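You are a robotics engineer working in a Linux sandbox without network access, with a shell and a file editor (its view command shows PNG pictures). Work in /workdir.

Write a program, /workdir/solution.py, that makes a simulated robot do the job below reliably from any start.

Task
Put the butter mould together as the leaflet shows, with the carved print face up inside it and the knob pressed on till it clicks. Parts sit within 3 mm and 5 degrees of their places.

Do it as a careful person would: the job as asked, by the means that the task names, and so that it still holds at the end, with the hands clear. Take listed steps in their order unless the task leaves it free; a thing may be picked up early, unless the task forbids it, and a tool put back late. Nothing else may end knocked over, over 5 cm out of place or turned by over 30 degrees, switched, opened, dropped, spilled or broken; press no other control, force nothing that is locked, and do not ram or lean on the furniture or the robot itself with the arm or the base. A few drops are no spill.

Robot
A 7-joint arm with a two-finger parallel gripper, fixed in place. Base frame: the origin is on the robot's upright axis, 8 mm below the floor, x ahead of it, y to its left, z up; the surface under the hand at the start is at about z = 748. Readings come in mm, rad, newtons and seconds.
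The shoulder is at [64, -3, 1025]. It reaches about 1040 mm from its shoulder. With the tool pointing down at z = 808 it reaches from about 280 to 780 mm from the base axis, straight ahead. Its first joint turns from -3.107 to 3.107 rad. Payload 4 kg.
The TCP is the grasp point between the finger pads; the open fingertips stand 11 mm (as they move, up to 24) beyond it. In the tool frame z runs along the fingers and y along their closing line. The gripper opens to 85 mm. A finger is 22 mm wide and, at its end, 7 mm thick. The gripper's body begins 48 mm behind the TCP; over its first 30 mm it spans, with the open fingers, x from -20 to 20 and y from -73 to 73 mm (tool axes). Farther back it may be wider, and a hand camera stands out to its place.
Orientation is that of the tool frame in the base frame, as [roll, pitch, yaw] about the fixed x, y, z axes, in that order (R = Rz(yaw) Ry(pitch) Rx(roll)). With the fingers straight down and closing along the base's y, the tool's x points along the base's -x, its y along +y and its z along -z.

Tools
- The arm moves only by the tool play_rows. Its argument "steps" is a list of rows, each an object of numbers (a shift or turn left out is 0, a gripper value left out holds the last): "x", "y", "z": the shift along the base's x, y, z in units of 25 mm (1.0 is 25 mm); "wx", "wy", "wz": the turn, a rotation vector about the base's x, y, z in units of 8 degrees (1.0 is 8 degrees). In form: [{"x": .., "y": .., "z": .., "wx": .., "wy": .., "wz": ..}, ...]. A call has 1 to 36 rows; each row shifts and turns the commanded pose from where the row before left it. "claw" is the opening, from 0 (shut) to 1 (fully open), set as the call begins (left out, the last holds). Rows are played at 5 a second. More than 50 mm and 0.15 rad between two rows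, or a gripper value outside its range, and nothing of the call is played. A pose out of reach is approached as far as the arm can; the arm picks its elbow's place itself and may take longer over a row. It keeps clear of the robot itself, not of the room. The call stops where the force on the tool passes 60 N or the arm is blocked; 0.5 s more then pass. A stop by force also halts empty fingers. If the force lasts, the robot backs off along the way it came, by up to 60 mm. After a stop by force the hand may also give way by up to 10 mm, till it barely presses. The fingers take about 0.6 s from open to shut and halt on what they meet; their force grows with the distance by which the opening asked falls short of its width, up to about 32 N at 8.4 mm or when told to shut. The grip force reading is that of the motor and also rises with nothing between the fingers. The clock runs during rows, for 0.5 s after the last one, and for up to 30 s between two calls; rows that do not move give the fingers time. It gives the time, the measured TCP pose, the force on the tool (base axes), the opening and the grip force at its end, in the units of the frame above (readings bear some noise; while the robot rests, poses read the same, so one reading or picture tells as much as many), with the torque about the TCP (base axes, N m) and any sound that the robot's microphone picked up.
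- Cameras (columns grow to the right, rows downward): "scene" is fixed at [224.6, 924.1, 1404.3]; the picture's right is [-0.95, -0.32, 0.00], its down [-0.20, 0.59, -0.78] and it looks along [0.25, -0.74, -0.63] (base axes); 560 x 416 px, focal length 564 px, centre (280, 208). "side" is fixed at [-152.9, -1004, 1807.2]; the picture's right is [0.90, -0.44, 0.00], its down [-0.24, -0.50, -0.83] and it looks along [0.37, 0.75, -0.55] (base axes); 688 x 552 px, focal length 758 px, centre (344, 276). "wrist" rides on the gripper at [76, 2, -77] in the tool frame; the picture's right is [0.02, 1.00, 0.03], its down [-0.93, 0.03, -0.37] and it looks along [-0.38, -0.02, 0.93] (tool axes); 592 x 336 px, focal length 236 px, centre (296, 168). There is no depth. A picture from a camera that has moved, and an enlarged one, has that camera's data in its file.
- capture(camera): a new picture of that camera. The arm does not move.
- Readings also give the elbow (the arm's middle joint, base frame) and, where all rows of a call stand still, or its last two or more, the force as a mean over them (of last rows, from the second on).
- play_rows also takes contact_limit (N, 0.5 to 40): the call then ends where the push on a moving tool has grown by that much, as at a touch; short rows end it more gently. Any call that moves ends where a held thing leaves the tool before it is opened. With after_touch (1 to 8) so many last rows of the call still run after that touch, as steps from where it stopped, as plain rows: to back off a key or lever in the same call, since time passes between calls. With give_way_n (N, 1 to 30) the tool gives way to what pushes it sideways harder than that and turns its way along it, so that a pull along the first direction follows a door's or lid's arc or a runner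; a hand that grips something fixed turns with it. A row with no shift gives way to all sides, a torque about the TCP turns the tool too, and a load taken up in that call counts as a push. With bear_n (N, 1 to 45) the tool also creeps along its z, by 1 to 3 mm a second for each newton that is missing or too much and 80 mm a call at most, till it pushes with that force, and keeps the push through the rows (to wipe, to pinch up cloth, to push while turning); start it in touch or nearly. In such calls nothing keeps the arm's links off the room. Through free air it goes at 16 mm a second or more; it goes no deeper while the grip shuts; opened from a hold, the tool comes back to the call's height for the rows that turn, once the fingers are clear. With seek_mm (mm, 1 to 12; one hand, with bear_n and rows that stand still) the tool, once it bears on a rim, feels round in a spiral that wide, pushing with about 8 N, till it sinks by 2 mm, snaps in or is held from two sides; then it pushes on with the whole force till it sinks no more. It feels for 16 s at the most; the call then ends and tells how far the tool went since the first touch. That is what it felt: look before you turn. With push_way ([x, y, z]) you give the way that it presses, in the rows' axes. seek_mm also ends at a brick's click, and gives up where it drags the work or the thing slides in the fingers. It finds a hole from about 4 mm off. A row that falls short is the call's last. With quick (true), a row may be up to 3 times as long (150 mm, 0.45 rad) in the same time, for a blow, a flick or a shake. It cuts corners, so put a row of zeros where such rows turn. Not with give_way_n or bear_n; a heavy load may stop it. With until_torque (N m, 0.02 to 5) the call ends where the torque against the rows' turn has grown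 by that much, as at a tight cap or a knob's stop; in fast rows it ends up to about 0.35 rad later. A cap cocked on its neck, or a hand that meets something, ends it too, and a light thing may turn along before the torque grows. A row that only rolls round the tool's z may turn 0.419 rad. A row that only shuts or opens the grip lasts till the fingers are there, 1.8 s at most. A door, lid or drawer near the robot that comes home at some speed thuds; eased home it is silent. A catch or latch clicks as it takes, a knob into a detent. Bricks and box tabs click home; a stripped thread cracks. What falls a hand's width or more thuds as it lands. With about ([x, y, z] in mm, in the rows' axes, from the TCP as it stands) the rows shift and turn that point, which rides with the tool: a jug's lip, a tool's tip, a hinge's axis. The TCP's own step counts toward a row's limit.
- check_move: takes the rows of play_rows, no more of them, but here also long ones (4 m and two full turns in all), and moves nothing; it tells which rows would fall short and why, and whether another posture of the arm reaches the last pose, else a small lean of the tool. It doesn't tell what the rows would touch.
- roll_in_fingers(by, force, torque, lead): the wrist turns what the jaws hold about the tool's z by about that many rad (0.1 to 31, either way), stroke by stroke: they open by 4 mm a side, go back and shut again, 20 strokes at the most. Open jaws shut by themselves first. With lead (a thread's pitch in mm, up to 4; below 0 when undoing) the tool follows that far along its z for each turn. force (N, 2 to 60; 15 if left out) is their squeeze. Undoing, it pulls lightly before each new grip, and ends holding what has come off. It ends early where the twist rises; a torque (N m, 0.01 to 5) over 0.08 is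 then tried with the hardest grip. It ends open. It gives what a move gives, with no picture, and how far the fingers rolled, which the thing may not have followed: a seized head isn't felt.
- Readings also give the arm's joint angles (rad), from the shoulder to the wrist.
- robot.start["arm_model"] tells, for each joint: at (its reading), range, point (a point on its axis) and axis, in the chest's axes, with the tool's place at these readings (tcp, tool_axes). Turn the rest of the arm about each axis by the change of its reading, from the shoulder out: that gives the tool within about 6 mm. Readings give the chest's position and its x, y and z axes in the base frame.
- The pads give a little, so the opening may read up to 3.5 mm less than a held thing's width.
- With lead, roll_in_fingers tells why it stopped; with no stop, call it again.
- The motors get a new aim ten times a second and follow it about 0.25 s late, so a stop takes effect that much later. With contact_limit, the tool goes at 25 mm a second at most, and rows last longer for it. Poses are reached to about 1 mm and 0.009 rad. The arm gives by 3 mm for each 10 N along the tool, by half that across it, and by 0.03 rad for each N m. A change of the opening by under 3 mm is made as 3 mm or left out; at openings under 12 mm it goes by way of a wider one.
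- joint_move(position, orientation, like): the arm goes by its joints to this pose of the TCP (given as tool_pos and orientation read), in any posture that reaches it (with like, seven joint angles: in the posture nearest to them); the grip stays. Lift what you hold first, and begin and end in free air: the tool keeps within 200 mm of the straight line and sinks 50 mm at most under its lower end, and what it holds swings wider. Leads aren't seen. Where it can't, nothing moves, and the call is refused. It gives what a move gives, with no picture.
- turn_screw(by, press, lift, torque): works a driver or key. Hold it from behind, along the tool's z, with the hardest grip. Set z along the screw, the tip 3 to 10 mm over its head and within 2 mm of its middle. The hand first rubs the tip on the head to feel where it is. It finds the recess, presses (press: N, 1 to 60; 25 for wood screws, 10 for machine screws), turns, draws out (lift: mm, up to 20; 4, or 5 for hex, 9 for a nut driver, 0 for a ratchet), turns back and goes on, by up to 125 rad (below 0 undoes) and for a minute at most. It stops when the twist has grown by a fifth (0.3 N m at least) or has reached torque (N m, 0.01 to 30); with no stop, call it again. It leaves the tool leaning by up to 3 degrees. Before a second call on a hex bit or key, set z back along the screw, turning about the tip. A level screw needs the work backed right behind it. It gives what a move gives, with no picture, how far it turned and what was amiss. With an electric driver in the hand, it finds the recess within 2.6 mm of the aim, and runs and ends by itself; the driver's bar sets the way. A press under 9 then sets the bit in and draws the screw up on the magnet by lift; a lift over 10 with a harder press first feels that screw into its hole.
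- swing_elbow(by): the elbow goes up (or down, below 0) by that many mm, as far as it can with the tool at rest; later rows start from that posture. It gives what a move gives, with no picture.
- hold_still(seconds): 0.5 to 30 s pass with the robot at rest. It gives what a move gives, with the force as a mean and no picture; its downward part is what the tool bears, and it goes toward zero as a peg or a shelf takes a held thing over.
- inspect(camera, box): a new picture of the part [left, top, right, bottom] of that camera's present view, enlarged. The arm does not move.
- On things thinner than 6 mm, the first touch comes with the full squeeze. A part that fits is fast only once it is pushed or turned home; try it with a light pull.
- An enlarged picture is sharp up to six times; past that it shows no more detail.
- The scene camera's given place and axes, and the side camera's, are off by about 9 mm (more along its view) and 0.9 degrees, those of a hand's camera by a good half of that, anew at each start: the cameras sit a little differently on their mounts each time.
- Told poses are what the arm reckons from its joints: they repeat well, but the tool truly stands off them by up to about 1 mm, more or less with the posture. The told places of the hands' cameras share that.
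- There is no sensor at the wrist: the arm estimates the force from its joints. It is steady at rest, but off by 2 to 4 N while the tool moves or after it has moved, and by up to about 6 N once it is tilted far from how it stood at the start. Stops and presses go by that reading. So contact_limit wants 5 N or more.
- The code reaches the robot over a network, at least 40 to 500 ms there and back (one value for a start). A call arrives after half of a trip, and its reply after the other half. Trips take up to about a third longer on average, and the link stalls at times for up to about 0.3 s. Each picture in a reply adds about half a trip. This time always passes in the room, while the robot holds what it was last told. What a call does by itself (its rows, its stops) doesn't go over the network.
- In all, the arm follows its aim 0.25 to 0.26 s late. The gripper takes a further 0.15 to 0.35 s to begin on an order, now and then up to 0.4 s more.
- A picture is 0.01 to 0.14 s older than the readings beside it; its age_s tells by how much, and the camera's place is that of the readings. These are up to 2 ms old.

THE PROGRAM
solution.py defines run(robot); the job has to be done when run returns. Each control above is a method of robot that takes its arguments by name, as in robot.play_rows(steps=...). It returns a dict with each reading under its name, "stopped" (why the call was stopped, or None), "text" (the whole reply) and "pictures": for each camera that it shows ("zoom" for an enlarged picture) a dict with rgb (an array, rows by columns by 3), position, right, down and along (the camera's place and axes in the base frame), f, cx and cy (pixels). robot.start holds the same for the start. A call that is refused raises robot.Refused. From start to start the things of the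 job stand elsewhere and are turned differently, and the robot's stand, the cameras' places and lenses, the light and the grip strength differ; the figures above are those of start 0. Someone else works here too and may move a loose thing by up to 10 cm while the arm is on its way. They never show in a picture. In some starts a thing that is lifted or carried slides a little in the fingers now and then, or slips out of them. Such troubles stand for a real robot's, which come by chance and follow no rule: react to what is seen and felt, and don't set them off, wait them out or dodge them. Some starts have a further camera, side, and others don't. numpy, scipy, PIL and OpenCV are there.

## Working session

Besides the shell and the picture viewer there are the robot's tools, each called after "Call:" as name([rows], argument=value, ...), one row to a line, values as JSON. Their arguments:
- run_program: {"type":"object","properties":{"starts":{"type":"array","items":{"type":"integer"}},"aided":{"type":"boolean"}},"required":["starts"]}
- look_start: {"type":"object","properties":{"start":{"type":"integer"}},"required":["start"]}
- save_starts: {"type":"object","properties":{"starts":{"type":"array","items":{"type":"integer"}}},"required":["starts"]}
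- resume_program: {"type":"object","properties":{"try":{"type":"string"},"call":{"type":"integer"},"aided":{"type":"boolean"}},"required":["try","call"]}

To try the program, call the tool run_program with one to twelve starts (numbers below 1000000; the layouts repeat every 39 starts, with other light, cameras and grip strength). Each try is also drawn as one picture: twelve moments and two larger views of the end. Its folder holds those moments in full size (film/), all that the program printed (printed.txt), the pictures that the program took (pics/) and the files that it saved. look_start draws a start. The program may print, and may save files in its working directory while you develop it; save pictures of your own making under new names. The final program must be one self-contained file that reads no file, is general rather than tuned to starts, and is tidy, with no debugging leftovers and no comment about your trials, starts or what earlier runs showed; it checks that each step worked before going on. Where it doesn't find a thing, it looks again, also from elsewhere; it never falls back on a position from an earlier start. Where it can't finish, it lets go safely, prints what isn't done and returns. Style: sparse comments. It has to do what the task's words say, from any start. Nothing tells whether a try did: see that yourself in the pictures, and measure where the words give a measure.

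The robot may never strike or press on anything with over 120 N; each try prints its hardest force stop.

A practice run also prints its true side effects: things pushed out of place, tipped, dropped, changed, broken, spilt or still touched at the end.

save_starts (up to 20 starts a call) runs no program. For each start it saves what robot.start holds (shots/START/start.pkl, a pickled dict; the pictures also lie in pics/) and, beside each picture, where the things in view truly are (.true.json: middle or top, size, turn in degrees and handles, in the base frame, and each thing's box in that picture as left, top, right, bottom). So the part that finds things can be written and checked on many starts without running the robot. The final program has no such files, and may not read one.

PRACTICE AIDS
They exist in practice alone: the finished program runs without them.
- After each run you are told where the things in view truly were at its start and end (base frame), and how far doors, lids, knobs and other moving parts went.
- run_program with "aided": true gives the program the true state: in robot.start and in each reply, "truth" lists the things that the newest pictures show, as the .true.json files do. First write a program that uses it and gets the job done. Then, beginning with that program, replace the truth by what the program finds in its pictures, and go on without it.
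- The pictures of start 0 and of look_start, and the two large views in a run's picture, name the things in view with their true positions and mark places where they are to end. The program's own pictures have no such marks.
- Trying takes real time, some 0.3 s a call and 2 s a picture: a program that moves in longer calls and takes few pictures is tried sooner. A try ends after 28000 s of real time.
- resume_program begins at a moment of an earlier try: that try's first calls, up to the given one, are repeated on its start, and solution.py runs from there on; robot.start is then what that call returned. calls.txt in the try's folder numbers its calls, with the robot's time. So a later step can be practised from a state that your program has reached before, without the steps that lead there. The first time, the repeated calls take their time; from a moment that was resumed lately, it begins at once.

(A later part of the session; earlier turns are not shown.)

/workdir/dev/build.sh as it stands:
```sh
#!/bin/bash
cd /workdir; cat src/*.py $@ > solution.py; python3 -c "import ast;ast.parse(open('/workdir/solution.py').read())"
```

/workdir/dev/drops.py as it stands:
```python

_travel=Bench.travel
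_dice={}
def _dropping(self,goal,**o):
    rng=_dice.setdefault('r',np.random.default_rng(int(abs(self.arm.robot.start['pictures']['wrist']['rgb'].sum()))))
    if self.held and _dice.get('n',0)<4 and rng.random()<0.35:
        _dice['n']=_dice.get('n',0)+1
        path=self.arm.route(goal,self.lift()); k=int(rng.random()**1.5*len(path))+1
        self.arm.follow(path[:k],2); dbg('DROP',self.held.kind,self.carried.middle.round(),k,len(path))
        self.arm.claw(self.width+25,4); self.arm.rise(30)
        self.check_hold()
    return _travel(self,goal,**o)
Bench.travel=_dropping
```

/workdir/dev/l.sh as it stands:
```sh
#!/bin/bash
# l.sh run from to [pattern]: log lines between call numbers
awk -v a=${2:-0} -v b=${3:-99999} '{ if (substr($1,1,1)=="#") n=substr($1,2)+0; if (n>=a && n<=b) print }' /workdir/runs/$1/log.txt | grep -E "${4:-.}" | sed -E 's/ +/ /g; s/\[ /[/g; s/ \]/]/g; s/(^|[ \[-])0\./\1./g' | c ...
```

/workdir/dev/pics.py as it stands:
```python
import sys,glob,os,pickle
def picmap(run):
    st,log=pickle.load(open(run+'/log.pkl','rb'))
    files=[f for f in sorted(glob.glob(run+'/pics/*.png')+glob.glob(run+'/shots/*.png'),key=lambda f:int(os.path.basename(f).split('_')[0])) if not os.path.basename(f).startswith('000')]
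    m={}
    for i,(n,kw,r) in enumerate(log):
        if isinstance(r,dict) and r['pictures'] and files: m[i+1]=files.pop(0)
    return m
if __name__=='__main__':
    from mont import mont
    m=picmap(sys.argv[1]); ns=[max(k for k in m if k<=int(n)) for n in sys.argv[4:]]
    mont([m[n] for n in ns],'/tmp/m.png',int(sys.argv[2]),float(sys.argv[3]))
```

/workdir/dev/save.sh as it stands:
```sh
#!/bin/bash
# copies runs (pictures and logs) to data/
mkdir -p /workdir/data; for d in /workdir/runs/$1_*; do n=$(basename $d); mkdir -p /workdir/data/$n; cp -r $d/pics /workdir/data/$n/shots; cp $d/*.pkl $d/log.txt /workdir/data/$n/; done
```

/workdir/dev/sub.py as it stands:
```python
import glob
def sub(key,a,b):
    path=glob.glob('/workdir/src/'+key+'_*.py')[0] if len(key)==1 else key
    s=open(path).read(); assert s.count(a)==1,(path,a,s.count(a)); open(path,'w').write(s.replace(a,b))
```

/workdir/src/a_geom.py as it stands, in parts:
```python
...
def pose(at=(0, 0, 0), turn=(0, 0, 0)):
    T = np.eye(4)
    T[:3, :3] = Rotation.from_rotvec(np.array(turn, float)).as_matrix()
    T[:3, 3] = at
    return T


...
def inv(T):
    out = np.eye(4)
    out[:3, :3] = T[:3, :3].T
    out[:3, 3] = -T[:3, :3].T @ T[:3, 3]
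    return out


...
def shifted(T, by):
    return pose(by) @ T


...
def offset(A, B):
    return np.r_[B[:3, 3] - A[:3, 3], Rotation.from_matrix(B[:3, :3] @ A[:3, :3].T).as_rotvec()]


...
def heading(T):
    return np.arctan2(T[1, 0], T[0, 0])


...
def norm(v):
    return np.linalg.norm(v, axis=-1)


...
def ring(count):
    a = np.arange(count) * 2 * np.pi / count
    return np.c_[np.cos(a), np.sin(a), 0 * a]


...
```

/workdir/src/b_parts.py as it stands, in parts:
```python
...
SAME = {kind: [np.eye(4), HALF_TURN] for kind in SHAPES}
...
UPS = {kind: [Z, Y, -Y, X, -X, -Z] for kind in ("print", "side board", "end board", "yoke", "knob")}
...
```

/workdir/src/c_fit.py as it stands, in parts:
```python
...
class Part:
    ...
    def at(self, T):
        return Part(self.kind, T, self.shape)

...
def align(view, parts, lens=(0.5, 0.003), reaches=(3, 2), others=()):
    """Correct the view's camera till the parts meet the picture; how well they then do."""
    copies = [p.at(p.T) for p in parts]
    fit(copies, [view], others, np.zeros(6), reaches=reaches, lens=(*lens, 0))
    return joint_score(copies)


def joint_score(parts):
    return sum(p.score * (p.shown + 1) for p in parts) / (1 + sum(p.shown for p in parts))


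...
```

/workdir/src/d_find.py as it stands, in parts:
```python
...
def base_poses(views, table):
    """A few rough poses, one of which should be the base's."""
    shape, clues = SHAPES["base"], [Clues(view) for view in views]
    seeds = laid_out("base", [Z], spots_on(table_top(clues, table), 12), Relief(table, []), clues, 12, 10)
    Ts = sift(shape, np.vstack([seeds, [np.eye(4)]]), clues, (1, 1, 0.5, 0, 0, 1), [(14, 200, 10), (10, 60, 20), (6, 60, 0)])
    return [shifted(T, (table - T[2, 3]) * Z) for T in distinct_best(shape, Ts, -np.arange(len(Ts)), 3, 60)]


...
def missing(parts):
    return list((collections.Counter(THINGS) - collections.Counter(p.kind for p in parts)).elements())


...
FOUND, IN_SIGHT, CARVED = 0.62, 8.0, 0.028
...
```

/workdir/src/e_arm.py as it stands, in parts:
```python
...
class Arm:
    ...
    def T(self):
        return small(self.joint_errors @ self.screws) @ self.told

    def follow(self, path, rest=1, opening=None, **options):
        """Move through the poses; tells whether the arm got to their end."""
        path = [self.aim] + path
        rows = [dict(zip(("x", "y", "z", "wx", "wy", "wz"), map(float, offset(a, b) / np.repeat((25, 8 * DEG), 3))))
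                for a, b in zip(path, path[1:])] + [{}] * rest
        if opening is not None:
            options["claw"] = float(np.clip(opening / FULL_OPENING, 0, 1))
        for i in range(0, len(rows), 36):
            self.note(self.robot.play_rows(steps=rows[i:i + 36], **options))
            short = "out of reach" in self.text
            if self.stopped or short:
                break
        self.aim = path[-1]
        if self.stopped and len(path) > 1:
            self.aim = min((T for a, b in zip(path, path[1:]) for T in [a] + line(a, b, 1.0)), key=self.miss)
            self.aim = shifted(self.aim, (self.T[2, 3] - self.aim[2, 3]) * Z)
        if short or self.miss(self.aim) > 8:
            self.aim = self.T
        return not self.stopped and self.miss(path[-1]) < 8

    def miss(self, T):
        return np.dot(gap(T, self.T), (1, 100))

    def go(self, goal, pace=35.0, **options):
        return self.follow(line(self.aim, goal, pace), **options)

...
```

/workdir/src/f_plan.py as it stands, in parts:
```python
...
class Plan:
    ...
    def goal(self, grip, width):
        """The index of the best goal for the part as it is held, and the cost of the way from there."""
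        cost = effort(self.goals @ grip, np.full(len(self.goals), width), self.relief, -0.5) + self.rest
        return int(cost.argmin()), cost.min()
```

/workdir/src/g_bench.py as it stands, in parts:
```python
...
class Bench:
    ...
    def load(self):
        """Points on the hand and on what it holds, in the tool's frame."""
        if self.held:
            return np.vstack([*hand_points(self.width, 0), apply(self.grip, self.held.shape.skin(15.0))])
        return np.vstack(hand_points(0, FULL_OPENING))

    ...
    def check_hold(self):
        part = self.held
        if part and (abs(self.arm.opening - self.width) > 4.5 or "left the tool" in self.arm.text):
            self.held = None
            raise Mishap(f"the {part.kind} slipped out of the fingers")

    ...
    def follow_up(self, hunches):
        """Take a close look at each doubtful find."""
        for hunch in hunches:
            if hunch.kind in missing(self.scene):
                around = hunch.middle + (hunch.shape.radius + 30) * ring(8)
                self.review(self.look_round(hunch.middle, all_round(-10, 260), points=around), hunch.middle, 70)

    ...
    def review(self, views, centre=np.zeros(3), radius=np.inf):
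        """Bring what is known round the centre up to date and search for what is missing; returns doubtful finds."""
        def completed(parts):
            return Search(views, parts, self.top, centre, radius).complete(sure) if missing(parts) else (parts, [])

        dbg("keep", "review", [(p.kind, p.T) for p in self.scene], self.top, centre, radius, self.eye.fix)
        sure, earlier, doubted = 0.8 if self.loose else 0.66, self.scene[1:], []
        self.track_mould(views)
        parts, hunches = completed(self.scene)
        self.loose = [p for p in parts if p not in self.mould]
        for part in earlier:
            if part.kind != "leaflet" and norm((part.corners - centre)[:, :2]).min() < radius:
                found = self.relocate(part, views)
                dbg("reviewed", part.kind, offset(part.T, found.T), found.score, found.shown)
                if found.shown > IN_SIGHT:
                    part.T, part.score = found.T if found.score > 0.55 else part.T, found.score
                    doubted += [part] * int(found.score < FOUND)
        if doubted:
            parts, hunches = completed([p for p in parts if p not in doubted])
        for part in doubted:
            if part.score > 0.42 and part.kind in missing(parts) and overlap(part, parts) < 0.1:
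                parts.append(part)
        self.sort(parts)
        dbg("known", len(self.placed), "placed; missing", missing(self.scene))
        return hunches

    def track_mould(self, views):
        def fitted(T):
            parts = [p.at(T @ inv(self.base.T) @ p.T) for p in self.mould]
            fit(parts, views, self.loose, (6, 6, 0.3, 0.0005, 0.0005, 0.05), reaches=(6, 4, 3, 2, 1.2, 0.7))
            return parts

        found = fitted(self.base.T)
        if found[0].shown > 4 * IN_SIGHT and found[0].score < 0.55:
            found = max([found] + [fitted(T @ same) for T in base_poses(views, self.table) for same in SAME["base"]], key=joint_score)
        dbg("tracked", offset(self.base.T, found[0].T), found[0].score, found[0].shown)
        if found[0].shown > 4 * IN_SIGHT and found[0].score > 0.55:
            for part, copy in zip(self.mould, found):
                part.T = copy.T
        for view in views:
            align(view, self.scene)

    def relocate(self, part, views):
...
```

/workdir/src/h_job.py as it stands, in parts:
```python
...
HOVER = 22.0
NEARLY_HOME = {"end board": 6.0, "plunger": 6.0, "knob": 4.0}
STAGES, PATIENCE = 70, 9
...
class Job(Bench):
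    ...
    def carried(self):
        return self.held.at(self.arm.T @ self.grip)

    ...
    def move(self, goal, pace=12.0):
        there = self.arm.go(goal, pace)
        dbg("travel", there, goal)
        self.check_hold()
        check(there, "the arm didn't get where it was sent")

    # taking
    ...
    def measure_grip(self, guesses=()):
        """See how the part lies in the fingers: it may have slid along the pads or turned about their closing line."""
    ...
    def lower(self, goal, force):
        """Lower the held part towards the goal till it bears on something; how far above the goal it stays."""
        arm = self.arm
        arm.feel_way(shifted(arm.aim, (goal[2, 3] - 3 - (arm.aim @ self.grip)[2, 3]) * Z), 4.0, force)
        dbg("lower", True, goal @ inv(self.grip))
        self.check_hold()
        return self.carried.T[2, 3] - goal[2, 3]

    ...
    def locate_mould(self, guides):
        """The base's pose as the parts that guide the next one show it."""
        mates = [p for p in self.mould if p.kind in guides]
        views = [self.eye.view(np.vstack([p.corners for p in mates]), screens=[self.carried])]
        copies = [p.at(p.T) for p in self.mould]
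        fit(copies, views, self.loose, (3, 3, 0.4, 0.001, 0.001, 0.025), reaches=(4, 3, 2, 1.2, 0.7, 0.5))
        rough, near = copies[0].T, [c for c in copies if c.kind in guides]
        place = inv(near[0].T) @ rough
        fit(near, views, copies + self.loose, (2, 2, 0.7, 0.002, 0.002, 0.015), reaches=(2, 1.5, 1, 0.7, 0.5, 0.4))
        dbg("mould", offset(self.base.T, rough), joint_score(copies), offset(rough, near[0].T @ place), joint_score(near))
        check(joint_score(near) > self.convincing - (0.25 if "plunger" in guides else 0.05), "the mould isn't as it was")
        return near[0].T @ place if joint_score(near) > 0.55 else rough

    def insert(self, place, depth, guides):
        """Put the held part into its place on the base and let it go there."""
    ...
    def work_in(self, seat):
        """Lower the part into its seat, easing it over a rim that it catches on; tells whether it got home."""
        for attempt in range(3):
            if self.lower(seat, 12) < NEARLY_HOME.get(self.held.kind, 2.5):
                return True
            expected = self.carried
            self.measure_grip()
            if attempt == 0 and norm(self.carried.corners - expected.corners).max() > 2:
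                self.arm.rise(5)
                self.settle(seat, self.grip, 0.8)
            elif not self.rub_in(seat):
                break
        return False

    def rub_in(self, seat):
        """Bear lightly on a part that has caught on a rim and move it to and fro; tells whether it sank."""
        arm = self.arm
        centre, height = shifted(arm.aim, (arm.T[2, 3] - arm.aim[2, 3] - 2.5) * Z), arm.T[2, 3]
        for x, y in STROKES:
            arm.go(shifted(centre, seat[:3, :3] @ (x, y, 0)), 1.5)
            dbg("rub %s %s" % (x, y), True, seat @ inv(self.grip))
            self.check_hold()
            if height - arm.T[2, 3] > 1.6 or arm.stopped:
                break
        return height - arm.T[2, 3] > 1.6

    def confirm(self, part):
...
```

```bash
cd /workdir && python3 - <<'EOF'
import pickle,numpy as np
np.set_printoptions(precision=2,suppress=True,linewidth=200)
s,log=pickle.load(open('/workdir/data/024_start2009/log.pkl','rb'))
tot=np.zeros(6)
for n in range(386,423):
    nm,kw,r=log[n-1]
    if nm=='play_rows':
        d=np.sum([[row.get(k,0) for k in ('x','y','z','wx','wy','wz')] for row in kw['steps']],0)*np.repeat((25,8),3)
        tot+=d
        if n==387: tot[:3]=r['tool_pos']; tot[3:]=0
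        print(n,d,tot[:3]-r['tool_pos'],r['tool_pos'],r['wrist_force'],(r['stopped'] or '')[:30])
print(log[404][2]['text'][:700])
EOF
```

```text
387 [  1.7   -0.99 -14.43   1.41   0.14   0.14] [0. 0. 0.] [527.4, 21.0, 835.3] [1.2, -2.8, -1.8] 
388 [  0.   0. -17.   0.  -0.   0.] [-0.1  1.1 -9.7] [527.5, 19.9, 828.0] [1.5, -1.4, -0.4] stopped in row 6: the force on
389 [ 0.    0.   -9.35 -0.   -0.    0.  ] [ -0.2    1.1  -19.05] [527.6, 19.9, 828.0] [1.3, -2.3, -0.1] stopped in row 4: the force on
392 [ 0.  0.  5.  0.  0. -0.] [ -0.3    0.9  -19.15] [527.7, 20.1, 833.1] [0.7, -1.4, -3.8] 
393 [-0.26  0.92 -0.31 -1.13  0.    0.  ] [ -0.26   1.02 -18.76] [527.4, 20.9, 832.4] [2.3, -1.7, -2.9] 
394 [-0.05  0.44 -0.14 -0.47  0.    0.  ] [ -0.21   1.16 -19.29] [527.3, 21.2, 832.8] [0.3, -1.4, -2.9] 
395 [  0.    0.  -14.7   0.    0.    0. ] [ -0.21   1.76 -28.79] [527.3, 20.6, 827.6] [0.2, -1.3, 0.2] stopped in row 4: the force on
396 [ 0.    0.   -9.65  0.    0.    0.  ] [ -0.21   1.36 -38.44] [527.3, 21.0, 827.6] [0.5, -2.3, 0.3] stopped in row 4: the force on
399 [-0.05 -2.   -2.5   0.    0.    0.  ] [ -0.55  -0.04 -40.84] [527.6, 20.4, 827.5] [0.0, -0.5, 4.2] 
400 [ 0.1  4.  -0.   0.   0.   0. ] [ -0.56   3.96 -40.94] [527.7, 20.4, 827.6] [-0.6, -5.0, 4.6] 
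401 [ 1.55 -2.04 -0.    0.    0.    0.  ] [  0.69   2.22 -41.04] [528.0, 20.1, 827.7] [-2.2, -2.3, 5.0] 
402 [-3.2   0.08  0.01  0.    0.    0.  ] [ -1.81   2.1  -40.74] [527.3, 20.3, 827.4] [2.1, -1.8, 3.6] 
403 [ 1.52 -3.54  0.    0.    0.    0.  ] [ -0.39   1.06 -39.74] [527.4, 17.8, 826.4] [-0.1, -0.8, 2.3] 
404 [ 0.17  7.   -0.01  0.    0.    0.  ] [ -0.12   6.86 -38.64] [527.3, 19.0, 825.3] [1.5, -11.6, 0.1] 
405 [ 0.   0.  -8.8  0.   0.   0. ] [ -0.22   5.66 -44.44] [527.4, 20.2, 822.3] [1.1, -5.3, 2.8] stopped in row 4: the force on
406 [ 0.  0. -6.  0.  0.  0.] [ -0.22   5.66 -50.44] [527.4, 20.2, 822.3] [0.9, -3.3, 2.3] stopped in row 3: the force on
409 [-0.05 -2.   -2.5   0.    0.    0.  ] [ -0.47   3.96 -52.94] [527.6, 19.9, 822.3] [-0.2, -0.1, 5.5] 
410 [ 0.1  4.  -0.   0.   0.   0. ] [ -0.37   7.66 -52.94] [527.6, 20.2, 822.3] [-0.6, -5.3, 4.3] 
411 [ 1.47  4.73 -2.5   0.86  0.04  0.1 ] [  0.9   12.3  -55.45] [527.8, 20.3, 822.3] [-2.6, -11.5, 11.6] 
412 [-3.2   0.08  0.01 -0.    0.    0.  ] [ -1.6   12.37 -55.34] [527.1, 20.3, 822.2] [1.2, -12.4, 10.5] 
413 [ 1.52 -3.54  0.    0.   -0.   -0.  ] [ -0.29   8.83 -55.34] [527.3, 20.3, 822.2] [-1.0, -7.3, 11.2] 
414 [ 0.17  7.   -0.01 -0.    0.    0.  ] [ -0.22  15.83 -55.35] [527.4, 20.3, 822.2] [-1.4, -16.1, 11.2] 
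415 [ 2.72  6.61 -2.41  0.87  0.3   0.28] [  1.6   20.94 -57.66] [528.3, 21.8, 822.1] [-4.9, -21.3, 15.3] 
416 [ 1.72  1.11 -2.31  1.09 -0.27  0.59] [  2.82  21.15 -59.16] [528.8, 22.7, 821.3] [-8.5, -20.6, 19.3] 
417 [-5.2   0.12  0.01  0.    0.    0.  ] [ -0.98  20.88 -58.76] [527.4, 23.1, 820.9] [-0.7, -21.8, 18.0] 
418 [ 0.1  4.  -0.   0.   0.   0. ] [ -0.78  21.08 -58.26] [527.3, 26.9, 820.4] [-0.9, -22.2, 13.9] 
419 [ 0.    0.   33.49  0.    0.    0.  ] [ -0.48   5.88 -50.47] [527.0, 42.1, 846.1] [1.3, -2.5, -3.4] 
time_s: 776.8
tool_pos: [527.4, 20.2, 822.3]
orientation: [-3.131, 0.701, 1.55]
wrist_force: [1.1, -5.3, 2.8]
wrist_torque: [0.33, 0.13, 0.27]
opening: 12.1
grip_force: 29.8
joint angles: [0.506, 0.864, 0.124, 1.576, 0.593, 1.124, 0.759]
elbow: [343.1, 151.1, 1297.3]
joints allow a turn about the tool's z of: [5.236, -2.618]
chest position: [-0.0, 0.2, 1024.8]
chest axes: [[1.0, 0.0, 0.0], [0.0, 1.0, 0.0], [0.0, 0.0, 1.0]]
stopped in row 4: the force on the tool changed by as much as was asked; the commanded pose now lies on the row's line, as far along as the tool got
```

```bash
cd /workdir && W=150 dev/l.sh 024_start2009 450 1500 'tracked|mould|Looking|placed|known' | head -70
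```

```text
#467 872s tracked [-2.418 2.488 -.441 . -. -.006] .55 121.26
#467 872s known 0 placed; missing []
#499 944s mould [.36 .004 .155 . . -.001] .72 [.003 -.061 .079 . . .] .72
#519 966s mould [.089 .034 .055 . . .] .8 [.02 .691 .016 . . -.] .8
#538 988s mould [.133 1.094 .161 . . -.] .82 [.02 .508 .076 . . .] .82
Looking again: the print doesn't go into its place.
#577 1052s tracked [.528 13.548 .319 .001 -.002 -.] .91 182.02
#577 1052s known 0 placed; missing []
#590 1074s mould [-.288 -.231 -.045 -. . -.001] .89 [. .131 -.004 -.001 .001 .] .89
#602 1088s placed print [.34 .285 -.323 .003 .015 .002] .86
#617 1113s mould [.063 -.215 -.107 . -. -.] .95 [.043 -.071 -.071 . .001 .001] .93
#629 1128s placed side board [-.266 -.067 .078 .003 .003 -.002] .88
#642 1149s mould [-.738 -.091 -.106 . . -.001] .87 [-.121 .004 -.195 . . .002] .85
#649 1160s placed side board [-.192 .251 -.221 -.002 -.002 -.001] .89
#662 1183s mould [.535 .338 -.574 -. -. -.] .9 [-.062 .144 -.399 . -. -.] .86
#670 1196s placed end board [-.131 .814 -.351 .01 .006 -.002] .95
#683 1217s mould [-.192 -.237 -.528 . -. .] .89 [-.04 .048 -.331 -. -. .001] .89
#691 1230s placed end board [.072 .132 -.199 .01 .003 .004] .82
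#705 1252s mould [.058 .371 -.209 -.001 . -.001] .88 [-.004 -.043 .06 -. . .] .9
#713 1264s placed yoke [-.148 .204 .105 .002 -.002 -.002] .83
#727 1284s mould [.294 -.543 .03 -. . -.001] .83 [-.319 .263 -.532 . -. .002] .94
#734 1295s placed yoke [.213 -.308 .484 -.007 .002 -.001] .75
#749 1322s mould [-.643 .502 .278 .001 -.001 .001] .84 [-.072 .294 -.49 -. -. -.002] .87
#760 1338s placed plunger [.556 .538 -.225 -. -.003 -.] .82
#773 1358s mould [.745 .28 .226 -. . .003] .8 [.735 .187 .041 . -. -.003] .75
#785 1373s placed knob [1.266 .259 .75 .001 .004 .] .81
#799 1403s tracked [-.318 .001 .029 -. .001 -.001] .9 96.24
#799 1403s known 9 placed; missing []
The butter mould is assembled and the knob has clicked.
```

```bash
cd /workdir && cat data/02[124]_*/log.txt | grep -v 2009 | grep -E ' mould ' | awk '{gsub(/\[[^]]*\]/,""); print $4, $5}' | sort -n | awk '{a[NR]=$0} END{for(i=1;i<=NR;i+= (i<30?1:int(NR/15))) printf "%s | ", a[i]; print NR}'; cat data/02[124]_*/log.txt | grep -E ' tracked ' | awk '{gsub(/\[[^]]*\]/,""); print $4}' | sort -n | tr '\n' ' '
```

```text
is assembled | is assembled | is assembled | is assembled | is assembled | is assembled | is assembled | is assembled | is assembled | is assembled | is assembled | is assembled | is assembled | is assembled | is assembled | is assembled | is assembled | is assembled | is assembled | is assembled | is assembled | is assembled | is assembled | is assembled | is assembled | mould isn't | 0.51 0.65 | 0.69 0.65 | 0.71 0.53 | 0.72 0.72 | 0.78 0.91 | 0.8 0.91 | 0.82 0.88 | 0.83 0.91 | 0.85 0.78 | 0.86 0.82 | 0.87 0.85 | 0.88 0.84 | 0.89 0.84 | 0.89 0.95 | 0.9 0.94 | 0.92 0.92 | 0.93 0.93 | 0.96 0.95 | 282
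0.55 0.6 0.63 0.67 0.69 0.73 0.75 0.76 0.77 0.77 0.78 0.8 0.8 0.8 0.82 0.82 0.82 0.83 0.83 0.83 0.83 0.84 0.84 0.85 0.85 0.85 0.85 0.85 0.85 0.85 0.85 0.86 0.87 0.87 0.87 0.87 0.87 0.87 0.87 0.87 0.88 0.88 0.88 0.88 0.88 0.88 0.88 0.88 0.88 0.88 0.88 0.89 0.89 0.89 0.89 0.89 0.89 0.89 0.89 0.89 0.89 0.89 0.89 0.9 0.9 0.9 0.9 0.9 0.9 0.9 0.9 0.9 0.9 0.9 0.9 0.9 0.9 0.91 0.91 0.91 0.91 0.91 0.91 0.91 0.91 0.91 0.91 0.91 0.91 0.91 0.91 0.91 0.91 0.92 0.92 0.92 0.92 0.92 0.92 0.92 0.92 0.92 0.92 0.92 0.93 0.93 0.93 0.93 0.93 0.93 0.93 0.93 0.93 0.93 0.93 0.94 0.94 0.94 0.94 0.94 0.94 0.95 0.95 0.95 0.95 0.95 0.96 0.96 0.98 
```

```bash
cd /workdir && python3 - <<'EOF'
import sys; sys.path.insert(0,'dev')
from sub import sub
sub('e','if short or self.miss(self.aim) > 8:','if short or self.miss(self.aim) > 20:')
sub('h','''        for attempt in range(3):
            if self.lower(seat, 12) < NEARLY_HOME.get(self.held.kind, 2.5):
                return True
            expected = self.carried
            self.measure_grip()
''','''        home = seat[2, 3] + NEARLY_HOME[self.held.kind]
        for attempt in range(3):
            self.lower(seat, 12)
            expected = self.carried
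            if expected.T[2, 3] < home or self.measure_grip() and self.carried.T[2, 3] < home:
                return True
''')
sub('h','NEARLY_HOME = {"end board": 6.0, "plunger": 6.0, "knob": 4.0}','NEARLY_HOME = {"print": 2.5, "side board": 3.5, "end board": 6.0, "yoke": 2.5, "plunger": 6.0, "knob": 4.0}')
sub('h','''        """Lower the held part towards the goal till it bears on something; how far above the goal it stays."""''','''        """Lower the held part towards the goal till it bears on something."""''')
sub('h','''        self.check_hold()
        return self.carried.T[2, 3] - goal[2, 3]
''','''        self.check_hold()
''')
sub('h','''            if height - arm.T[2, 3] > 1.6 or arm.stopped:
                break
''','''            if height - arm.T[2, 3] > 1.6 or arm.stopped:
                break
        arm.go(shifted(arm.aim, arm.T[:3, 3] - arm.aim[:3, 3]), 3.0)
''')
sub('h','''        copies = [p.at(p.T) for p in self.mould]
''','''        self.track_mould(views)
        copies = [p.at(p.T) for p in self.mould]
''')
sub('g','''    def track_mould(self, views):
        def fitted(T):''','''    def track_mould(self, views, anywhere=False):
        """Follow the mould to where the views show it. Its slots look alike, so places round about are tried too."""
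        def fitted(T):''')
sub('g','''        if found[0].shown > 4 * IN_SIGHT and found[0].score < 0.55:
            found = max([found] + [fitted(T @ same) for T in base_poses(views, self.table) for same in SAME["base"]], key=joint_score)
        dbg("tracked", offset(self.base.T, found[0].T), found[0].score, found[0].shown)
        if found[0].shown > 4 * IN_SIGHT and found[0].score > 0.55:
            for part, copy in zip(self.mould, found):
                part.T = copy.T
        for view in views:
            align(view, self.scene)
''','''        if found[0].shown > 4 * IN_SIGHT and joint_score(found) < 0.85:
            starts = [self.base.T @ pose(shift) for shift in 13 * ring(8)]
            if anywhere and found[0].score < 0.7:
                starts += [T @ same for T in base_poses(views, self.table) for same in SAME["base"]]
            rival = max(map(fitted, starts), key=joint_score)
            found = rival if joint_score(rival) > joint_score(found) + 0.05 else found
        dbg("tracked", offset(self.base.T, found[0].T), found[0].score, found[0].shown)
        if found[0].shown > 4 * IN_SIGHT and found[0].score > 0.55:
            change = pose((*found[0].T[:2, 3], self.table), heading(found[0].T) * Z) @ inv(self.base.T)
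            for part in self.mould:
                part.T = change @ part.T
''')
sub('g','''        self.track_mould(views)
        parts, hunches''','''        self.track_mould(views, anywhere=True)
        for view in views:
            align(view, self.scene)
        parts, hunches''')
sub('g','''        return hunches

''','''        return hunches + [p for p in self.loose if p.kind in UPS and p.score < 0.76 and norm((p.middle - centre)[:2]) < 60]

''')
sub('g','if hunch.kind in missing(self.scene):','if hunch in self.loose or hunch.kind in missing(self.scene):')
EOF
grep -n "self.lower(" src/h_job.py; sed -n '/def work_in/,/def confirm/p' src/h_job.py
```

```text
78:            self.lower(part.T, 7)
135:        self.lower(goal, 7)
148:        self.lower(shifted(part.T, (self.table - part.corners[:, 2].min()) * Z), 7)
185:            self.lower(seat, 12)
    def work_in(self, seat):
        """Lower the part into its seat, easing it over a rim that it catches on; tells whether it got home."""
        home = seat[2, 3] + NEARLY_HOME[self.held.kind]
        for attempt in range(3):
            self.lower(seat, 12)
            expected = self.carried
            if expected.T[2, 3] < home or self.measure_grip() and self.carried.T[2, 3] < home:
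                return True
            if attempt == 0 and norm(self.carried.corners - expected.corners).max() > 2:
                self.arm.rise(5)
                self.settle(seat, self.grip, 0.8)
            elif not self.rub_in(seat):
                break
        return False

    def rub_in(self, seat):
        """Bear lightly on a part that has caught on a rim and move it to and fro; tells whether it sank."""
        arm = self.arm
        centre, height = shifted(arm.aim, (arm.T[2, 3] - arm.aim[2, 3] - 2.5) * Z), arm.T[2, 3]
        for x, y in STROKES:
            arm.go(shifted(centre, seat[:3, :3] @ (x, y, 0)), 1.5)
            dbg("rub %s %s" % (x, y), True, seat @ inv(self.grip))
            self.check_hold()
            if height - arm.T[2, 3] > 1.6 or arm.stopped:
                break
        arm.go(shifted(arm.aim, arm.T[:3, 3] - arm.aim[:3, 3]), 3.0)
        return height - arm.T[2, 3] > 1.6

    def confirm(self, part):
```

```bash
cd /workdir && dev/build.sh dev/dbg.py dev/wrap.py dev/drops.py; df -h . | tail -1; du -sh data runs
```

```text
/dev/vda        252G  7.7G   74G  10% /
2.0G	data
2.3G	runs
```

Call:
run_program(starts=[2008,2009,2010,2012,2014,2015,2016,2017])

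```text
start 2008: the program ran to its end; ended at 625 s after 278 calls; force stops 0; side effects: none; picture: runs/025_start2008/film.png
truly, at the start (base frame, mm): mould base middle [535.0, 19.0, 754.0], turned -100.0 degrees; carved print middle [707.0, 104.0, 740.0], turned -81.0 degrees; side board middle [543.0, 311.0, 776.0], turned 91.0 degrees; end board middle [488.0, 310.0, 771.0], turned 91.0 degrees; dark yoke middle [433.0, 309.0, 764.0], turned 91.0 degrees; side board middle [534.0, -281.0, 776.0], turned -112.0 degrees; end board middle [483.0, -261.0, 771.0], turned -113.0 degrees; dark yoke middle [385.0, -122.0, 755.0], turned -106.0 degrees; butter plunger middle [701.0, -269.0, 775.0], turned 146.0 degrees; plunger knob middle [649.0, -37.0, 748.0], turned -3.0 degrees; draining block middle [483.0, -261.0, 743.0], turned -112.0 degrees; draining block middle [488.0, 310.0, 743.0], turned -89.0 degrees
truly, at the end (base frame, mm): mould base middle [535.0, 19.0, 754.0], turned -100.0 degrees; carved print middle [535.0, 20.0, 776.0], turned -100.0 degrees; side board middle [570.0, 13.0, 793.0], turned 80.0 degrees; end board middle [523.0, -41.0, 798.0], turned -10.0 degrees; dark yoke middle [433.0, 309.0, 764.0], turned 92.0 degrees; side board middle [499.0, 26.0, 793.0], turned -100.0 degrees; end board middle [525.0, -81.0, 801.0], turned 45.0 degrees; dark yoke middle [385.0, -122.0, 755.0], turned -106.0 degrees; butter plunger middle [701.0, -269.0, 775.0], turned 146.0 degrees; plunger knob middle [649.0, -37.0, 748.0], turned -3.0 degrees; draining block middle [488.0, 310.0, 743.0], turned -89.0 degrees
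nt.
#34 98s MISHAP
Looking again: the end board slipped out of the fingers.
#155 293s MISHAP
Looking again: there is no way to get at the end board.
#168 319s MISHAP
Looking again: there is no way to get at the end board.
#183 360s MISHAP
Looking again: there is no way to get at the end board.
#196 394s MISHAP
Looking again: there is no way to get at the end board.
#209 429s MISHAP
Looking again: there is no way to get at the end board.
#222 465s MISHAP
Looking again: there is no way to get at the end board.
#235 500s MISHAP
Looking again: there is no way to get at the end board.
#248 536s MISHAP
Looking again: there is no way to get at the end board.
#261 571s MISHAP
Looking again: there is no way to get at the end board.
#274 607s MISHAP
Stopped because there is no way to get at the end board. Not done: placing the end board, placing the yoke, placing the plunger, placing the knob, pre
cpu 158 s

start 2009: the program ran to its end; ended at 981 s after 485 calls; force stops 0; side effects: none; picture: runs/025_start2009/film.png
truly, at the start (base frame, mm): mould base middle [563.0, 4.0, 755.0], turned -91.0 degrees; carved print middle [736.0, 181.0, 741.0], turned 6.0 degrees; side board middle [599.0, 329.0, 777.0], turned 81.0 degrees; end board middle [545.0, 338.0, 772.0], turned 81.0 degrees; dark yoke middle [438.0, 68.0, 757.0], turned -66.0 degrees; side board middle [600.0, -299.0, 777.0], turned -96.0 degrees; end board middle [546.0, -293.0, 772.0], turned 84.0 degrees; dark yoke middle [491.0, -288.0, 766.0], turned 84.0 degrees; butter plunger middle [760.0, -202.0, 777.0], turned -129.0 degrees; plunger knob middle [431.0, -30.0, 749.0], turned -12.0 degrees; draining block middle [546.0, -293.0, 744.0], turned -96.0 degrees; leaflet middle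 [933.0, -100.0, 866.0], turned -93.0 degrees
truly, at the end (base frame, mm): mould base middle [563.0, 4.0, 755.0], turned -91.0 degrees; carved print middle [564.0, 4.0, 777.0], turned 89.0 degrees; side board middle [600.0, 3.0, 794.0], turned 89.0 degrees; end board middle [563.0, -58.0, 799.0], turned -1.0 degrees; dark yoke middle [566.0, 84.0, 821.0], turned -1.0 degrees; side board middle [528.0, 4.0, 794.0], turned -91.0 degrees; end board middle [566.0, 64.0, 799.0], turned 178.0 degrees; dark yoke middle [562.0, -77.0, 821.0], turned 179.0 degrees; butter plunger middle [565.0, 4.0, 829.0], turned 89.0 degrees; plunger knob middle [565.0, 4.0, 877.0], turned 60.0 degrees; draining block middle [545.0, 338.0, 744.0], turned -99.0 degrees
ngers.
#57 128s MISHAP
Looking again: the side board slipped out of the fingers.
#107 217s MISHAP
Looking again: the side board slipped out of the fingers.
#133 282s MISHAP
Looking again: the side board slipped out of the fingers.
#162 356s MISHAP
Looking again: there was no room to take the side board.
#188 423s MISHAP
Looking again: there was no room to take the side board.
#205 475s MISHAP
#232 538s travel FAIL [ 26.6 328.4  -4.3] [ 0.951  0.46  -0.462] STOP F [-0.6, -2.8, 0.2] op 36.0 [('stopped in row 7', 'the held thing left the tool;
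Looking again: the side board slipped out of the fingers.
#232 538s MISHAP
#401 830s travel FAIL [ 145.6 -151.5  -51.9] [ 0.002 -0.085  1.848] STOP F [-0.2, -1.6, 1.4] op 0.0 [('stopped in row 8', 'the held thing left the too
Looking again: the plunger slipped out of the fingers.
#401 830s MISHAP
The butter mould is assembled and the knob has clicked.
cpu 177 s

start 2010: the program ran to its end; ended at 813 s after 403 calls; force stops 0; side effects: none; picture: runs/025_start2010/film.png
truly, at the start (base frame, mm): mould base middle [591.0, 196.0, 761.0], turned 80.0 degrees; carved print middle [763.0, 114.0, 747.0], turned -115.0 degrees; side board middle [770.0, 485.0, 783.0], turned 80.0 degrees; end board middle [716.0, 494.0, 778.0], turned 80.0 degrees; dark yoke middle [533.0, 497.0, 762.0], turned 100.0 degrees; side board middle [636.0, -105.0, 783.0], turned -91.0 degrees; end board middle [581.0, -104.0, 778.0], turned 89.0 degrees; dark yoke middle [464.0, -42.0, 762.0], turned 92.0 degrees; butter plunger middle [738.0, -101.0, 782.0], turned 101.0 degrees; plunger knob middle [446.0, 199.0, 755.0], turned -9.0 degrees; draining block middle [581.0, -104.0, 750.0], turned -91.0 degrees
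truly, at the end (base frame, mm): mould base middle [591.0, 196.0, 761.0], turned 80.0 degrees; carved print middle [591.0, 196.0, 783.0], turned -100.0 degrees; side board middle [556.0, 203.0, 800.0], turned -100.0 degrees; end board middle [581.0, 137.0, 805.0], turned -10.0 degrees; dark yoke middle [578.0, 117.0, 826.0], turned -9.0 degrees; side board middle [627.0, 191.0, 800.0], turned 80.0 degrees; end board middle [601.0, 257.0, 805.0], turned 170.0 degrees; dark yoke middle [605.0, 277.0, 826.0], turned 170.0 degrees; butter plunger middle [593.0, 198.0, 834.0], turned -100.0 degrees; plunger knob middle [593.0, 198.0, 883.0], turned -45.0 degrees
Looking again: the print slipped out of the fingers.
#41 105s MISHAP
Looking again: the side board slipped out of the fingers.
#90 202s MISHAP
Looking again: the end board slipped out of the fingers.
#144 312s MISHAP
Looking again: the end board slipped out of the fingers.
#172 385s MISHAP
The butter mould is assembled and the knob has clicked.
cpu 143 s

start 2012: the program ran to its end; ended at 690 s after 364 calls; force stops 0; side effects: none; picture: runs/025_start2012/film.png
truly, at the start (base frame, mm): mould base middle [499.0, 136.0, 756.0], turned -93.0 degrees; carved print middle [613.0, 363.0, 742.0], turned 83.0 degrees; side board middle [472.0, 421.0, 778.0], turned 91.0 degrees; end board middle [417.0, 420.0, 773.0], turned 91.0 degrees; dark yoke middle [346.0, 165.0, 757.0], turned -133.0 degrees; side board middle [535.0, -135.0, 778.0], turned -96.0 degrees; end board middle [481.0, -129.0, 773.0], turned 84.0 degrees; dark yoke middle [369.0, -125.0, 757.0], turned -106.0 degrees; butter plunger middle [702.0, -163.0, 777.0], turned -32.0 degrees; plunger knob middle [640.0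, -43.0, 750.0], turned 164.0 degrees; draining block middle [417.0, 420.0, 745.0], turned -89.0 degrees; draining block middle [481.0, -129.0, 745.0], turned -96.0 degrees; leaflet middle [838.0, 192.0, 866.0], turned -78.0 degrees
truly, at the end (base frame, mm): mould base middle [499.0, 136.0, 756.0], turned -93.0 degrees; carved print middle [500.0, 135.0, 778.0], turned 87.0 degrees; side board middle [536.0, 134.0, 795.0], turned 87.0 degrees; end board middle [497.0, 75.0, 800.0], turned -3.0 degrees; dark yoke middle [496.0, 55.0, 821.0], turned 177.0 degrees; side board middle [464.0, 138.0, 795.0], turned -93.0 degrees; end board middle [503.0, 197.0, 800.0], turned 177.0 degrees; dark yoke middle [504.0, 217.0, 821.0], turned 177.0 degrees; butter plunger middle [501.0, 137.0, 829.0], turned -93.0 degrees; plunger knob middle [501.0, 137.0, 878.0], turned -154.0 degrees; draining block middle [481.0, -129.0, 745.0], turned -96.0 degrees; leaflet middle [838.0, 192.0, 866.0], turned -78.0 degrees
Looking again: the print slipped out of the fingers.
#40 109s MISHAP
Looking again: the print slipped out of the fingers.
#67 172s MISHAP
Looking again: the side board slipped out of the fingers.
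#153 316s MISHAP
Looking again: the yoke slipped out of the fingers.
#262 510s MISHAP
The butter mould is assembled and the knob has clicked.
cpu 105 s

start 2014: the program ran to its end; ended at 1174 s after 533 calls; force stops 0; side effects: none; picture: runs/025_start2014/film.png
truly, at the start (base frame, mm): mould base middle [481.0, 88.0, 769.0], turned -81.0 degrees; carved print middle [678.0, 138.0, 755.0], turned -77.0 degrees; side board middle [573.0, 388.0, 791.0], turned 86.0 degrees; end board middle [518.0, 392.0, 786.0], turned 86.0 degrees; dark yoke middle [350.0, 235.0, 770.0], turned -81.0 degrees; side board middle [508.0, -228.0, 791.0], turned -84.0 degrees; end board middle [453.0, -234.0, 786.0], turned 96.0 degrees; dark yoke middle [319.0, -117.0, 770.0], turned -69.0 degrees; butter plunger middle [643.0, -121.0, 790.0], turned -87.0 degrees; plunger knob middle [335.0, 29.0, 763.0], turned 159.0 degrees; draining block middle [518.0, 392.0, 758.0], turned -94.0 degrees
truly, at the end (base frame, mm): mould base middle [481.0, 88.0, 769.0], turned -81.0 degrees; carved print middle [481.0, 88.0, 791.0], turned 100.0 degrees; side board middle [445.0, 82.0, 808.0], turned -81.0 degrees; end board middle [492.0, 27.0, 813.0], turned 9.0 degrees; dark yoke middle [494.0, 7.0, 834.0], turned -171.0 degrees; side board middle [517.0, 93.0, 808.0], turned 99.0 degrees; end board middle [472.0, 148.0, 813.0], turned -171.0 degrees; dark yoke middle [468.0, 167.0, 834.0], turned -171.0 degrees; butter plunger middle [482.0, 88.0, 842.0], turned -81.0 degrees; plunger knob middle [482.0, 88.0, 891.0], turned 103.0 degrees; draining block middle [453.0, -234.0, 758.0], turned -84.0 degrees
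Looking again: the side board slipped out of the fingers.
#61 156s MISHAP
Looking again: the side board slipped out of the fingers.
#119 294s MISHAP
Looking again: the side board didn't lie well in the fingers.
#152 365s MISHAP
Looking again: the end board slipped out of the fingers.
#245 553s MISHAP
Looking again: the yoke slipped out of the fingers.
#320 711s MISHAP
Looking again: there was no room to take the yoke.
#357 799s MISHAP
#393 888s travel FAIL [-1.5  0.2  0.6] [-0.    -0.004  0.001] STOP F [0.8, 0.7, -1.1] op 0.0 [('stopped in row 8', 'the held thing left the tool; the 
Looking again: the yoke slipped out of the fingers.
#393 888s MISHAP
The butter mould is assembled and the knob has clicked.
cpu 119 s

start 2015: the program ran to its end; ended at 1010 s after 490 calls; force stops 0; side effects: none; picture: runs/025_start2015/film.png
truly, at the start (base frame, mm): mould base middle [469.0, 144.0, 765.0], turned -93.0 degrees; carved print middle [687.0, 299.0, 751.0], turned -109.0 degrees; side board middle [565.0, 419.0, 787.0], turned 94.0 degrees; end board middle [510.0, 415.0, 782.0], turned -84.0 degrees; dark yoke middle [652.0, 409.0, 766.0], turned 3.0 degrees; side board middle [489.0, -131.0, 787.0], turned -84.0 degrees; end board middle [435.0, -137.0, 782.0], turned 96.0 degrees; dark yoke middle [335.0, 48.0, 766.0], turned 94.0 degrees; butter plunger middle [616.0, -51.0, 786.0], turned -58.0 degrees; plunger knob middle [663.0, 166.0, 759.0], turned -101.0 degrees; draining block middle [435.0, -137.0, 754.0], turned -84.0 degrees
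truly, at the end (base frame, mm): mould base middle [469.0, 144.0, 765.0], turned -93.0 degrees; carved print middle [468.0, 144.0, 787.0], turned -93.0 degrees; side board middle [432.0, 145.0, 804.0], turned -93.0 degrees; end board middle [466.0, 82.0, 809.0], turned 177.0 degrees; dark yoke middle [472.0, 224.0, 830.0], turned -3.0 degrees; side board middle [505.0, 142.0, 804.0], turned 87.0 degrees; end board middle [471.0, 204.0, 809.0], turned 177.0 degrees; dark yoke middle [465.0, 63.0, 830.0], turned -3.0 degrees; butter plunger middle [469.0, 143.0, 838.0], turned -93.0 degrees; plunger knob middle [469.0, 143.0, 887.0], turned -158.0 degrees; draining block middle [510.0, 415.0, 754.0], turned -86.0 degrees
   34.6] [ 0.007 -0.001  0.079] STOP F [2.2, -0.3, 0.2] op 0.0 [('stopped in row 6', 'the held thing left the tool; t
Looking again: the side board slipped out of the fingers.
#114 252s MISHAP
Looking again: the side board slipped out of the fingers.
#138 302s MISHAP
Looking again: the side board slipped out of the fingers.
#163 370s MISHAP
Looking again: the fingers missed the knob.
#359 717s MISHAP
Looking again: the knob slipped out of the fingers.
#377 764s MISHAP
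#455 930s travel FAIL [ 24.9  12.  -33.2] [-0.363  0.648 -0.041]  F [2.7, -2.2, 0.3] op 0.0 [('out of reach, approached as far as the arm can', 'row 1
#456 931s travel FAIL [ 9.6  4.3 -6.6] [-0.151  0.282 -0.02 ] STOP F [2.1, -0.3, 0.1] op 0.0 [('stopped in row 5', 'the held thing left the tool; the 
Looking again: the arm didn't get where it was sent.
#456 931s MISHAP
The butter mould is assembled and the knob has clicked.
cpu 179 s

start 2016: the program ran to its end; ended at 529 s after 282 calls; force stops 0; side effects: none; picture: runs/025_start2016/film.png
truly, at the start (base frame, mm): mould base middle [559.0, 128.0, 758.0], turned -89.0 degrees; carved print middle [699.0, 301.0, 744.0], turned 140.0 degrees; side board middle [585.0, 421.0, 780.0], turned 94.0 degrees; end board middle [530.0, 417.0, 775.0], turned 94.0 degrees; dark yoke middle [414.0, 262.0, 759.0], turned 117.0 degrees; side board middle [637.0, -216.0, 780.0], turned -94.0 degrees; end board middle [582.0, -212.0, 775.0], turned 86.0 degrees; dark yoke middle [448.0, -121.0, 759.0], turned 93.0 degrees; butter plunger middle [740.0, 5.0, 779.0], turned -102.0 degrees; plunger knob middle [688.0, 86.0, 752.0], turned -9.0 degrees; draining block middle [582.0, -212.0, 747.0], turned -94.0 degrees
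truly, at the end (base frame, mm): mould base middle [559.0, 128.0, 758.0], turned -89.0 degrees; carved print middle [559.0, 128.0, 780.0], turned -88.0 degrees; side board middle [596.0, 128.0, 797.0], turned 91.0 degrees; end board middle [562.0, 67.0, 802.0], turned 1.0 degrees; dark yoke middle [558.0, 208.0, 823.0], turned 1.0 degrees; side board middle [523.0, 126.0, 797.0], turned -89.0 degrees; end board middle [559.0, 188.0, 802.0], turned -179.0 degrees; dark yoke middle [562.0, 46.0, 823.0], turned -179.0 degrees; butter plunger middle [561.0, 128.0, 831.0], turned -89.0 degrees; plunger knob middle [561.0, 128.0, 880.0], turned -16.0 degrees; draining block middle [530.0, 417.0, 747.0], turned -86.0 degrees
Looking again: the side board slipped out of the fingers.
#86 185s MISHAP
The butter mould is assembled and the knob has clicked.
cpu 63 s

start 2017: the program ran to its end; ended at 458 s after 181 calls; force stops 0; side effects: none; picture: runs/025_start2017/film.png
truly, at the start (base frame, mm): mould base middle [475.0, 117.0, 754.0], turned -93.0 degrees; carved print middle [609.0, 318.0, 740.0], turned -103.0 degrees; side board middle [499.0, 376.0, 776.0], turned 86.0 degrees; end board middle [444.0, 379.0, 771.0], turned -92.0 degrees; dark yoke middle [310.0, 440.0, 755.0], turned 88.0 degrees; side board middle [509.0, -173.0, 776.0], turned -87.0 degrees; end board middle [454.0, -177.0, 771.0], turned -85.0 degrees; dark yoke middle [345.0, -74.0, 755.0], turned -89.0 degrees; butter plunger middle [632.0, -112.0, 775.0], turned -112.0 degrees; plunger knob middle [355.0, 162.0, 748.0], turned -5.0 degrees; draining block middle [454.0, -177.0, 743.0], turned -87.0 degrees; leaflet middle [829.0, 78.0, 864.0], turned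 -88.0 degrees
truly, at the end (base frame, mm): mould base middle [475.0, 117.0, 754.0], turned -93.0 degrees; carved print middle [584.0, 239.0, 757.0], turned -84.0 degrees; side board middle [499.0, 376.0, 776.0], turned 86.0 degrees; end board middle [444.0, 379.0, 771.0], turned -92.0 degrees; dark yoke middle [310.0, 440.0, 755.0], turned 88.0 degrees; side board middle [509.0, -173.0, 776.0], turned -87.0 degrees; end board middle [454.0, -177.0, 771.0], turned -85.0 degrees; dark yoke middle [345.0, -74.0, 755.0], turned -89.0 degrees; butter plunger middle [632.0, -112.0, 775.0], turned -112.0 degrees; plunger knob middle [355.0, 162.0, 748.0], turned -5.0 degrees; leaflet middle [829.0, 78.0, 864.0], turned -88.0 degrees; draining block middle [444.0, 379.0, 743.0], turned -94.0 degrees
Looking again: the print slipped out of the fingers.
#40 104s MISHAP
Looking again: there was no room to take the print.
#57 150s MISHAP
Looking again: there was no room to take the print.
#72 188s MISHAP
Looking again: there was no room to take the print.
#87 226s MISHAP
Looking again: there was no room to take the print.
#102 264s MISHAP
Looking again: there was no room to take the print.
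#117 301s MISHAP
Looking again: there was no room to take the print.
#132 340s MISHAP
Looking again: there was no room to take the print.
#147 376s MISHAP
Looking again: there was no room to take the print.
#162 413s MISHAP
Looking again: there was no room to take the print.
#177 451s MISHAP
Stopped because there was no room to take the print. Not done: placing the print, placing the side board, placing the end board, placing the yoke, pla
cpu 98 s
```

```bash
cd /workdir && dev/save.sh 025; W=150 dev/l.sh 025_start2008 150 200 | grep -v 'way round' | head -40; W=150 dev/l.sh 025_start2017 36 75 | grep -v 'way round'; python3 dev/pics.py runs/025_start2008 2 1 162 164 166 168; cp /tmp/m.png /tmp/a.png; python3 dev/pics.py runs/025_start2017 2 1 46 48 50 52
```

```text
#152 285s inhand [-.016 .118 -.433 -.001 -. .007] .81 [864.]
#152 285s goal 0 4 .01 [. . 1.] [545.244 79.2 767.919]
#153 290s DROP end board [521. -47. 881.] 12 19
Looking again: the end board slipped out of the fingers.
#155 293s MISHAP
#168 319s tracked [-.039 .118 -.024 . -. -.002] .86 106.1
#168 319s upright end board [525. -81. 802.] .89
#168 319s reviewed print [-.204 .301 .013 .002 .003 .003] .76 36.7
#168 319s reviewed side board [.199 -.119 -.244 . -.005 .002] .85 127.79
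#168 319s reviewed side board [.07 .126 -.094 .002 .001 -.001] .86 128.25
#168 319s reviewed end board [.819 -.061 -.186 .004 .006 -.003] .88 44.44
#168 319s reviewed block [-.119 -.104 .176 -.001 .001 -.] .89 113.78
#168 319s reviewed yoke [-.242 .226 -.555 .002 . -.001] .86 109.36
#168 319s reviewed knob [.22 .163 -.269 . . -.] .91 82.21
#168 319s known 4 placed; missing []
Looking again: there is no way to get at the end board.
#168 319s MISHAP
#183 360s tracked [.04 .083 -.388 -. -.001 .] .94 94.07
#183 360s reviewed print [.135 .147 -1.044 .009 -.009 .004] .82 39.45
#183 360s reviewed side board [.169 -.075 -.222 -. -.005 .001] .87 131.25
#183 360s reviewed side board [-.126 .184 -.238 .002 .003 -.001] .86 132.82
#183 360s reviewed end board [.75 -.147 -.239 -. . .001] .96 48.62
#183 360s reviewed end board [-.059 -.049 -.032 . -. .] .91 70.27
#183 360s known 4 placed; missing []
Looking again: there is no way to get at the end board.
#183 360s MISHAP
#196 394s tracked [-.1 .022 -.363 -. -.001 .] .94 96.23
#196 394s reviewed print [.009 .154 -.885 .008 -.011 .004] .83 39.64
#196 394s reviewed side board [.235 -.085 -.163 -. -.006 .001] .87 131.91
#196 394s reviewed side board [-.11 .149 -.204 .002 .003 -.001] .88 132.85
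#196 394s reviewed end board [.783 -.099 -.295 .001 . .002] .94 48.42
#196 394s reviewed end board [-.181 .169 -.009 -. -. -.001] .88 70.19
#196 394s known 4 placed; missing []
Looking again: there is no way to get at the end board.
#196 394s MISHAP
#37 98s inhand [-.456 -.241 .655 .001 -.007 -.002] .95 [288.]
#37 98s goal 0 2 .06 [. -. 1.] [474.062 118.352 768.788]
#38 100s DROP print [563. 251. 807.] 4 13
Looking again: the print slipped out of the fingers.
#40 104s MISHAP
#53 127s tracked [-.022 -.305 .298 -. . .001] .82 169.51
#53 127s upright print [581. 239. 741.] .49
#53 127s level print [581. 239. 741.] .49 [. . 1.]
#53 127s tilted print [585. 240. 758.] .92 [-.006 .668 -.744]
#53 127s reviewed block [-.161 -.183 -.294 .003 -. -.001] .85 97.57
#53 127s reviewed side board [-.114 -.063 -.03 . .001 .002] .85 114.77
#53 127s reviewed end board [-.045 .752 -.716 . . .003] .81 57.45
#53 127s known 0 placed; missing []
#53 127s drag print [50. . .]
#55 146s settled [.117 .574 9.541 -.002 .004 -.008] 0
#56 147s touch [1.5 .1 6.9] [-.002 .001 -.008] STOP F [1.7, -.4, 1.4] op .0 
#57 150s dragged [1.1 -.2 -.3] [-.002 .004 -.008] F [-.5, -.1, 1.5] op .0 
Looking again: there was no room to take the print.
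#57 150s MISHAP
#68 171s tracked [-.013 -.111 .358 -. . -.002] .84 159.06
#68 171s reviewed block [.032 .306 .001 .003 .001 .] .85 92.14
#68 171s reviewed side board [-.053 .71 -.213 .001 .001 -.001] .82 87.18
#68 171s reviewed print [-.912 .089 .46 -.007 .024 -.] .89 79.62
#68 171s known 0 placed; missing []
#68 171s drag print [50. . .]
#70 184s settled [.712 .051 9.755 .002 -.001 .003] 0
#71 185s touch [2.9 .5 2.] [.002 -.008 .003] F [1.3, -.5, 6.7] op .0 
#72 188s dragged [1.7 .2 .1] [.002 -.001 .003] F [.9, .3, 1.6] op .0 
Looking again: there was no room to take the print.
#72 188s MISHAP
```

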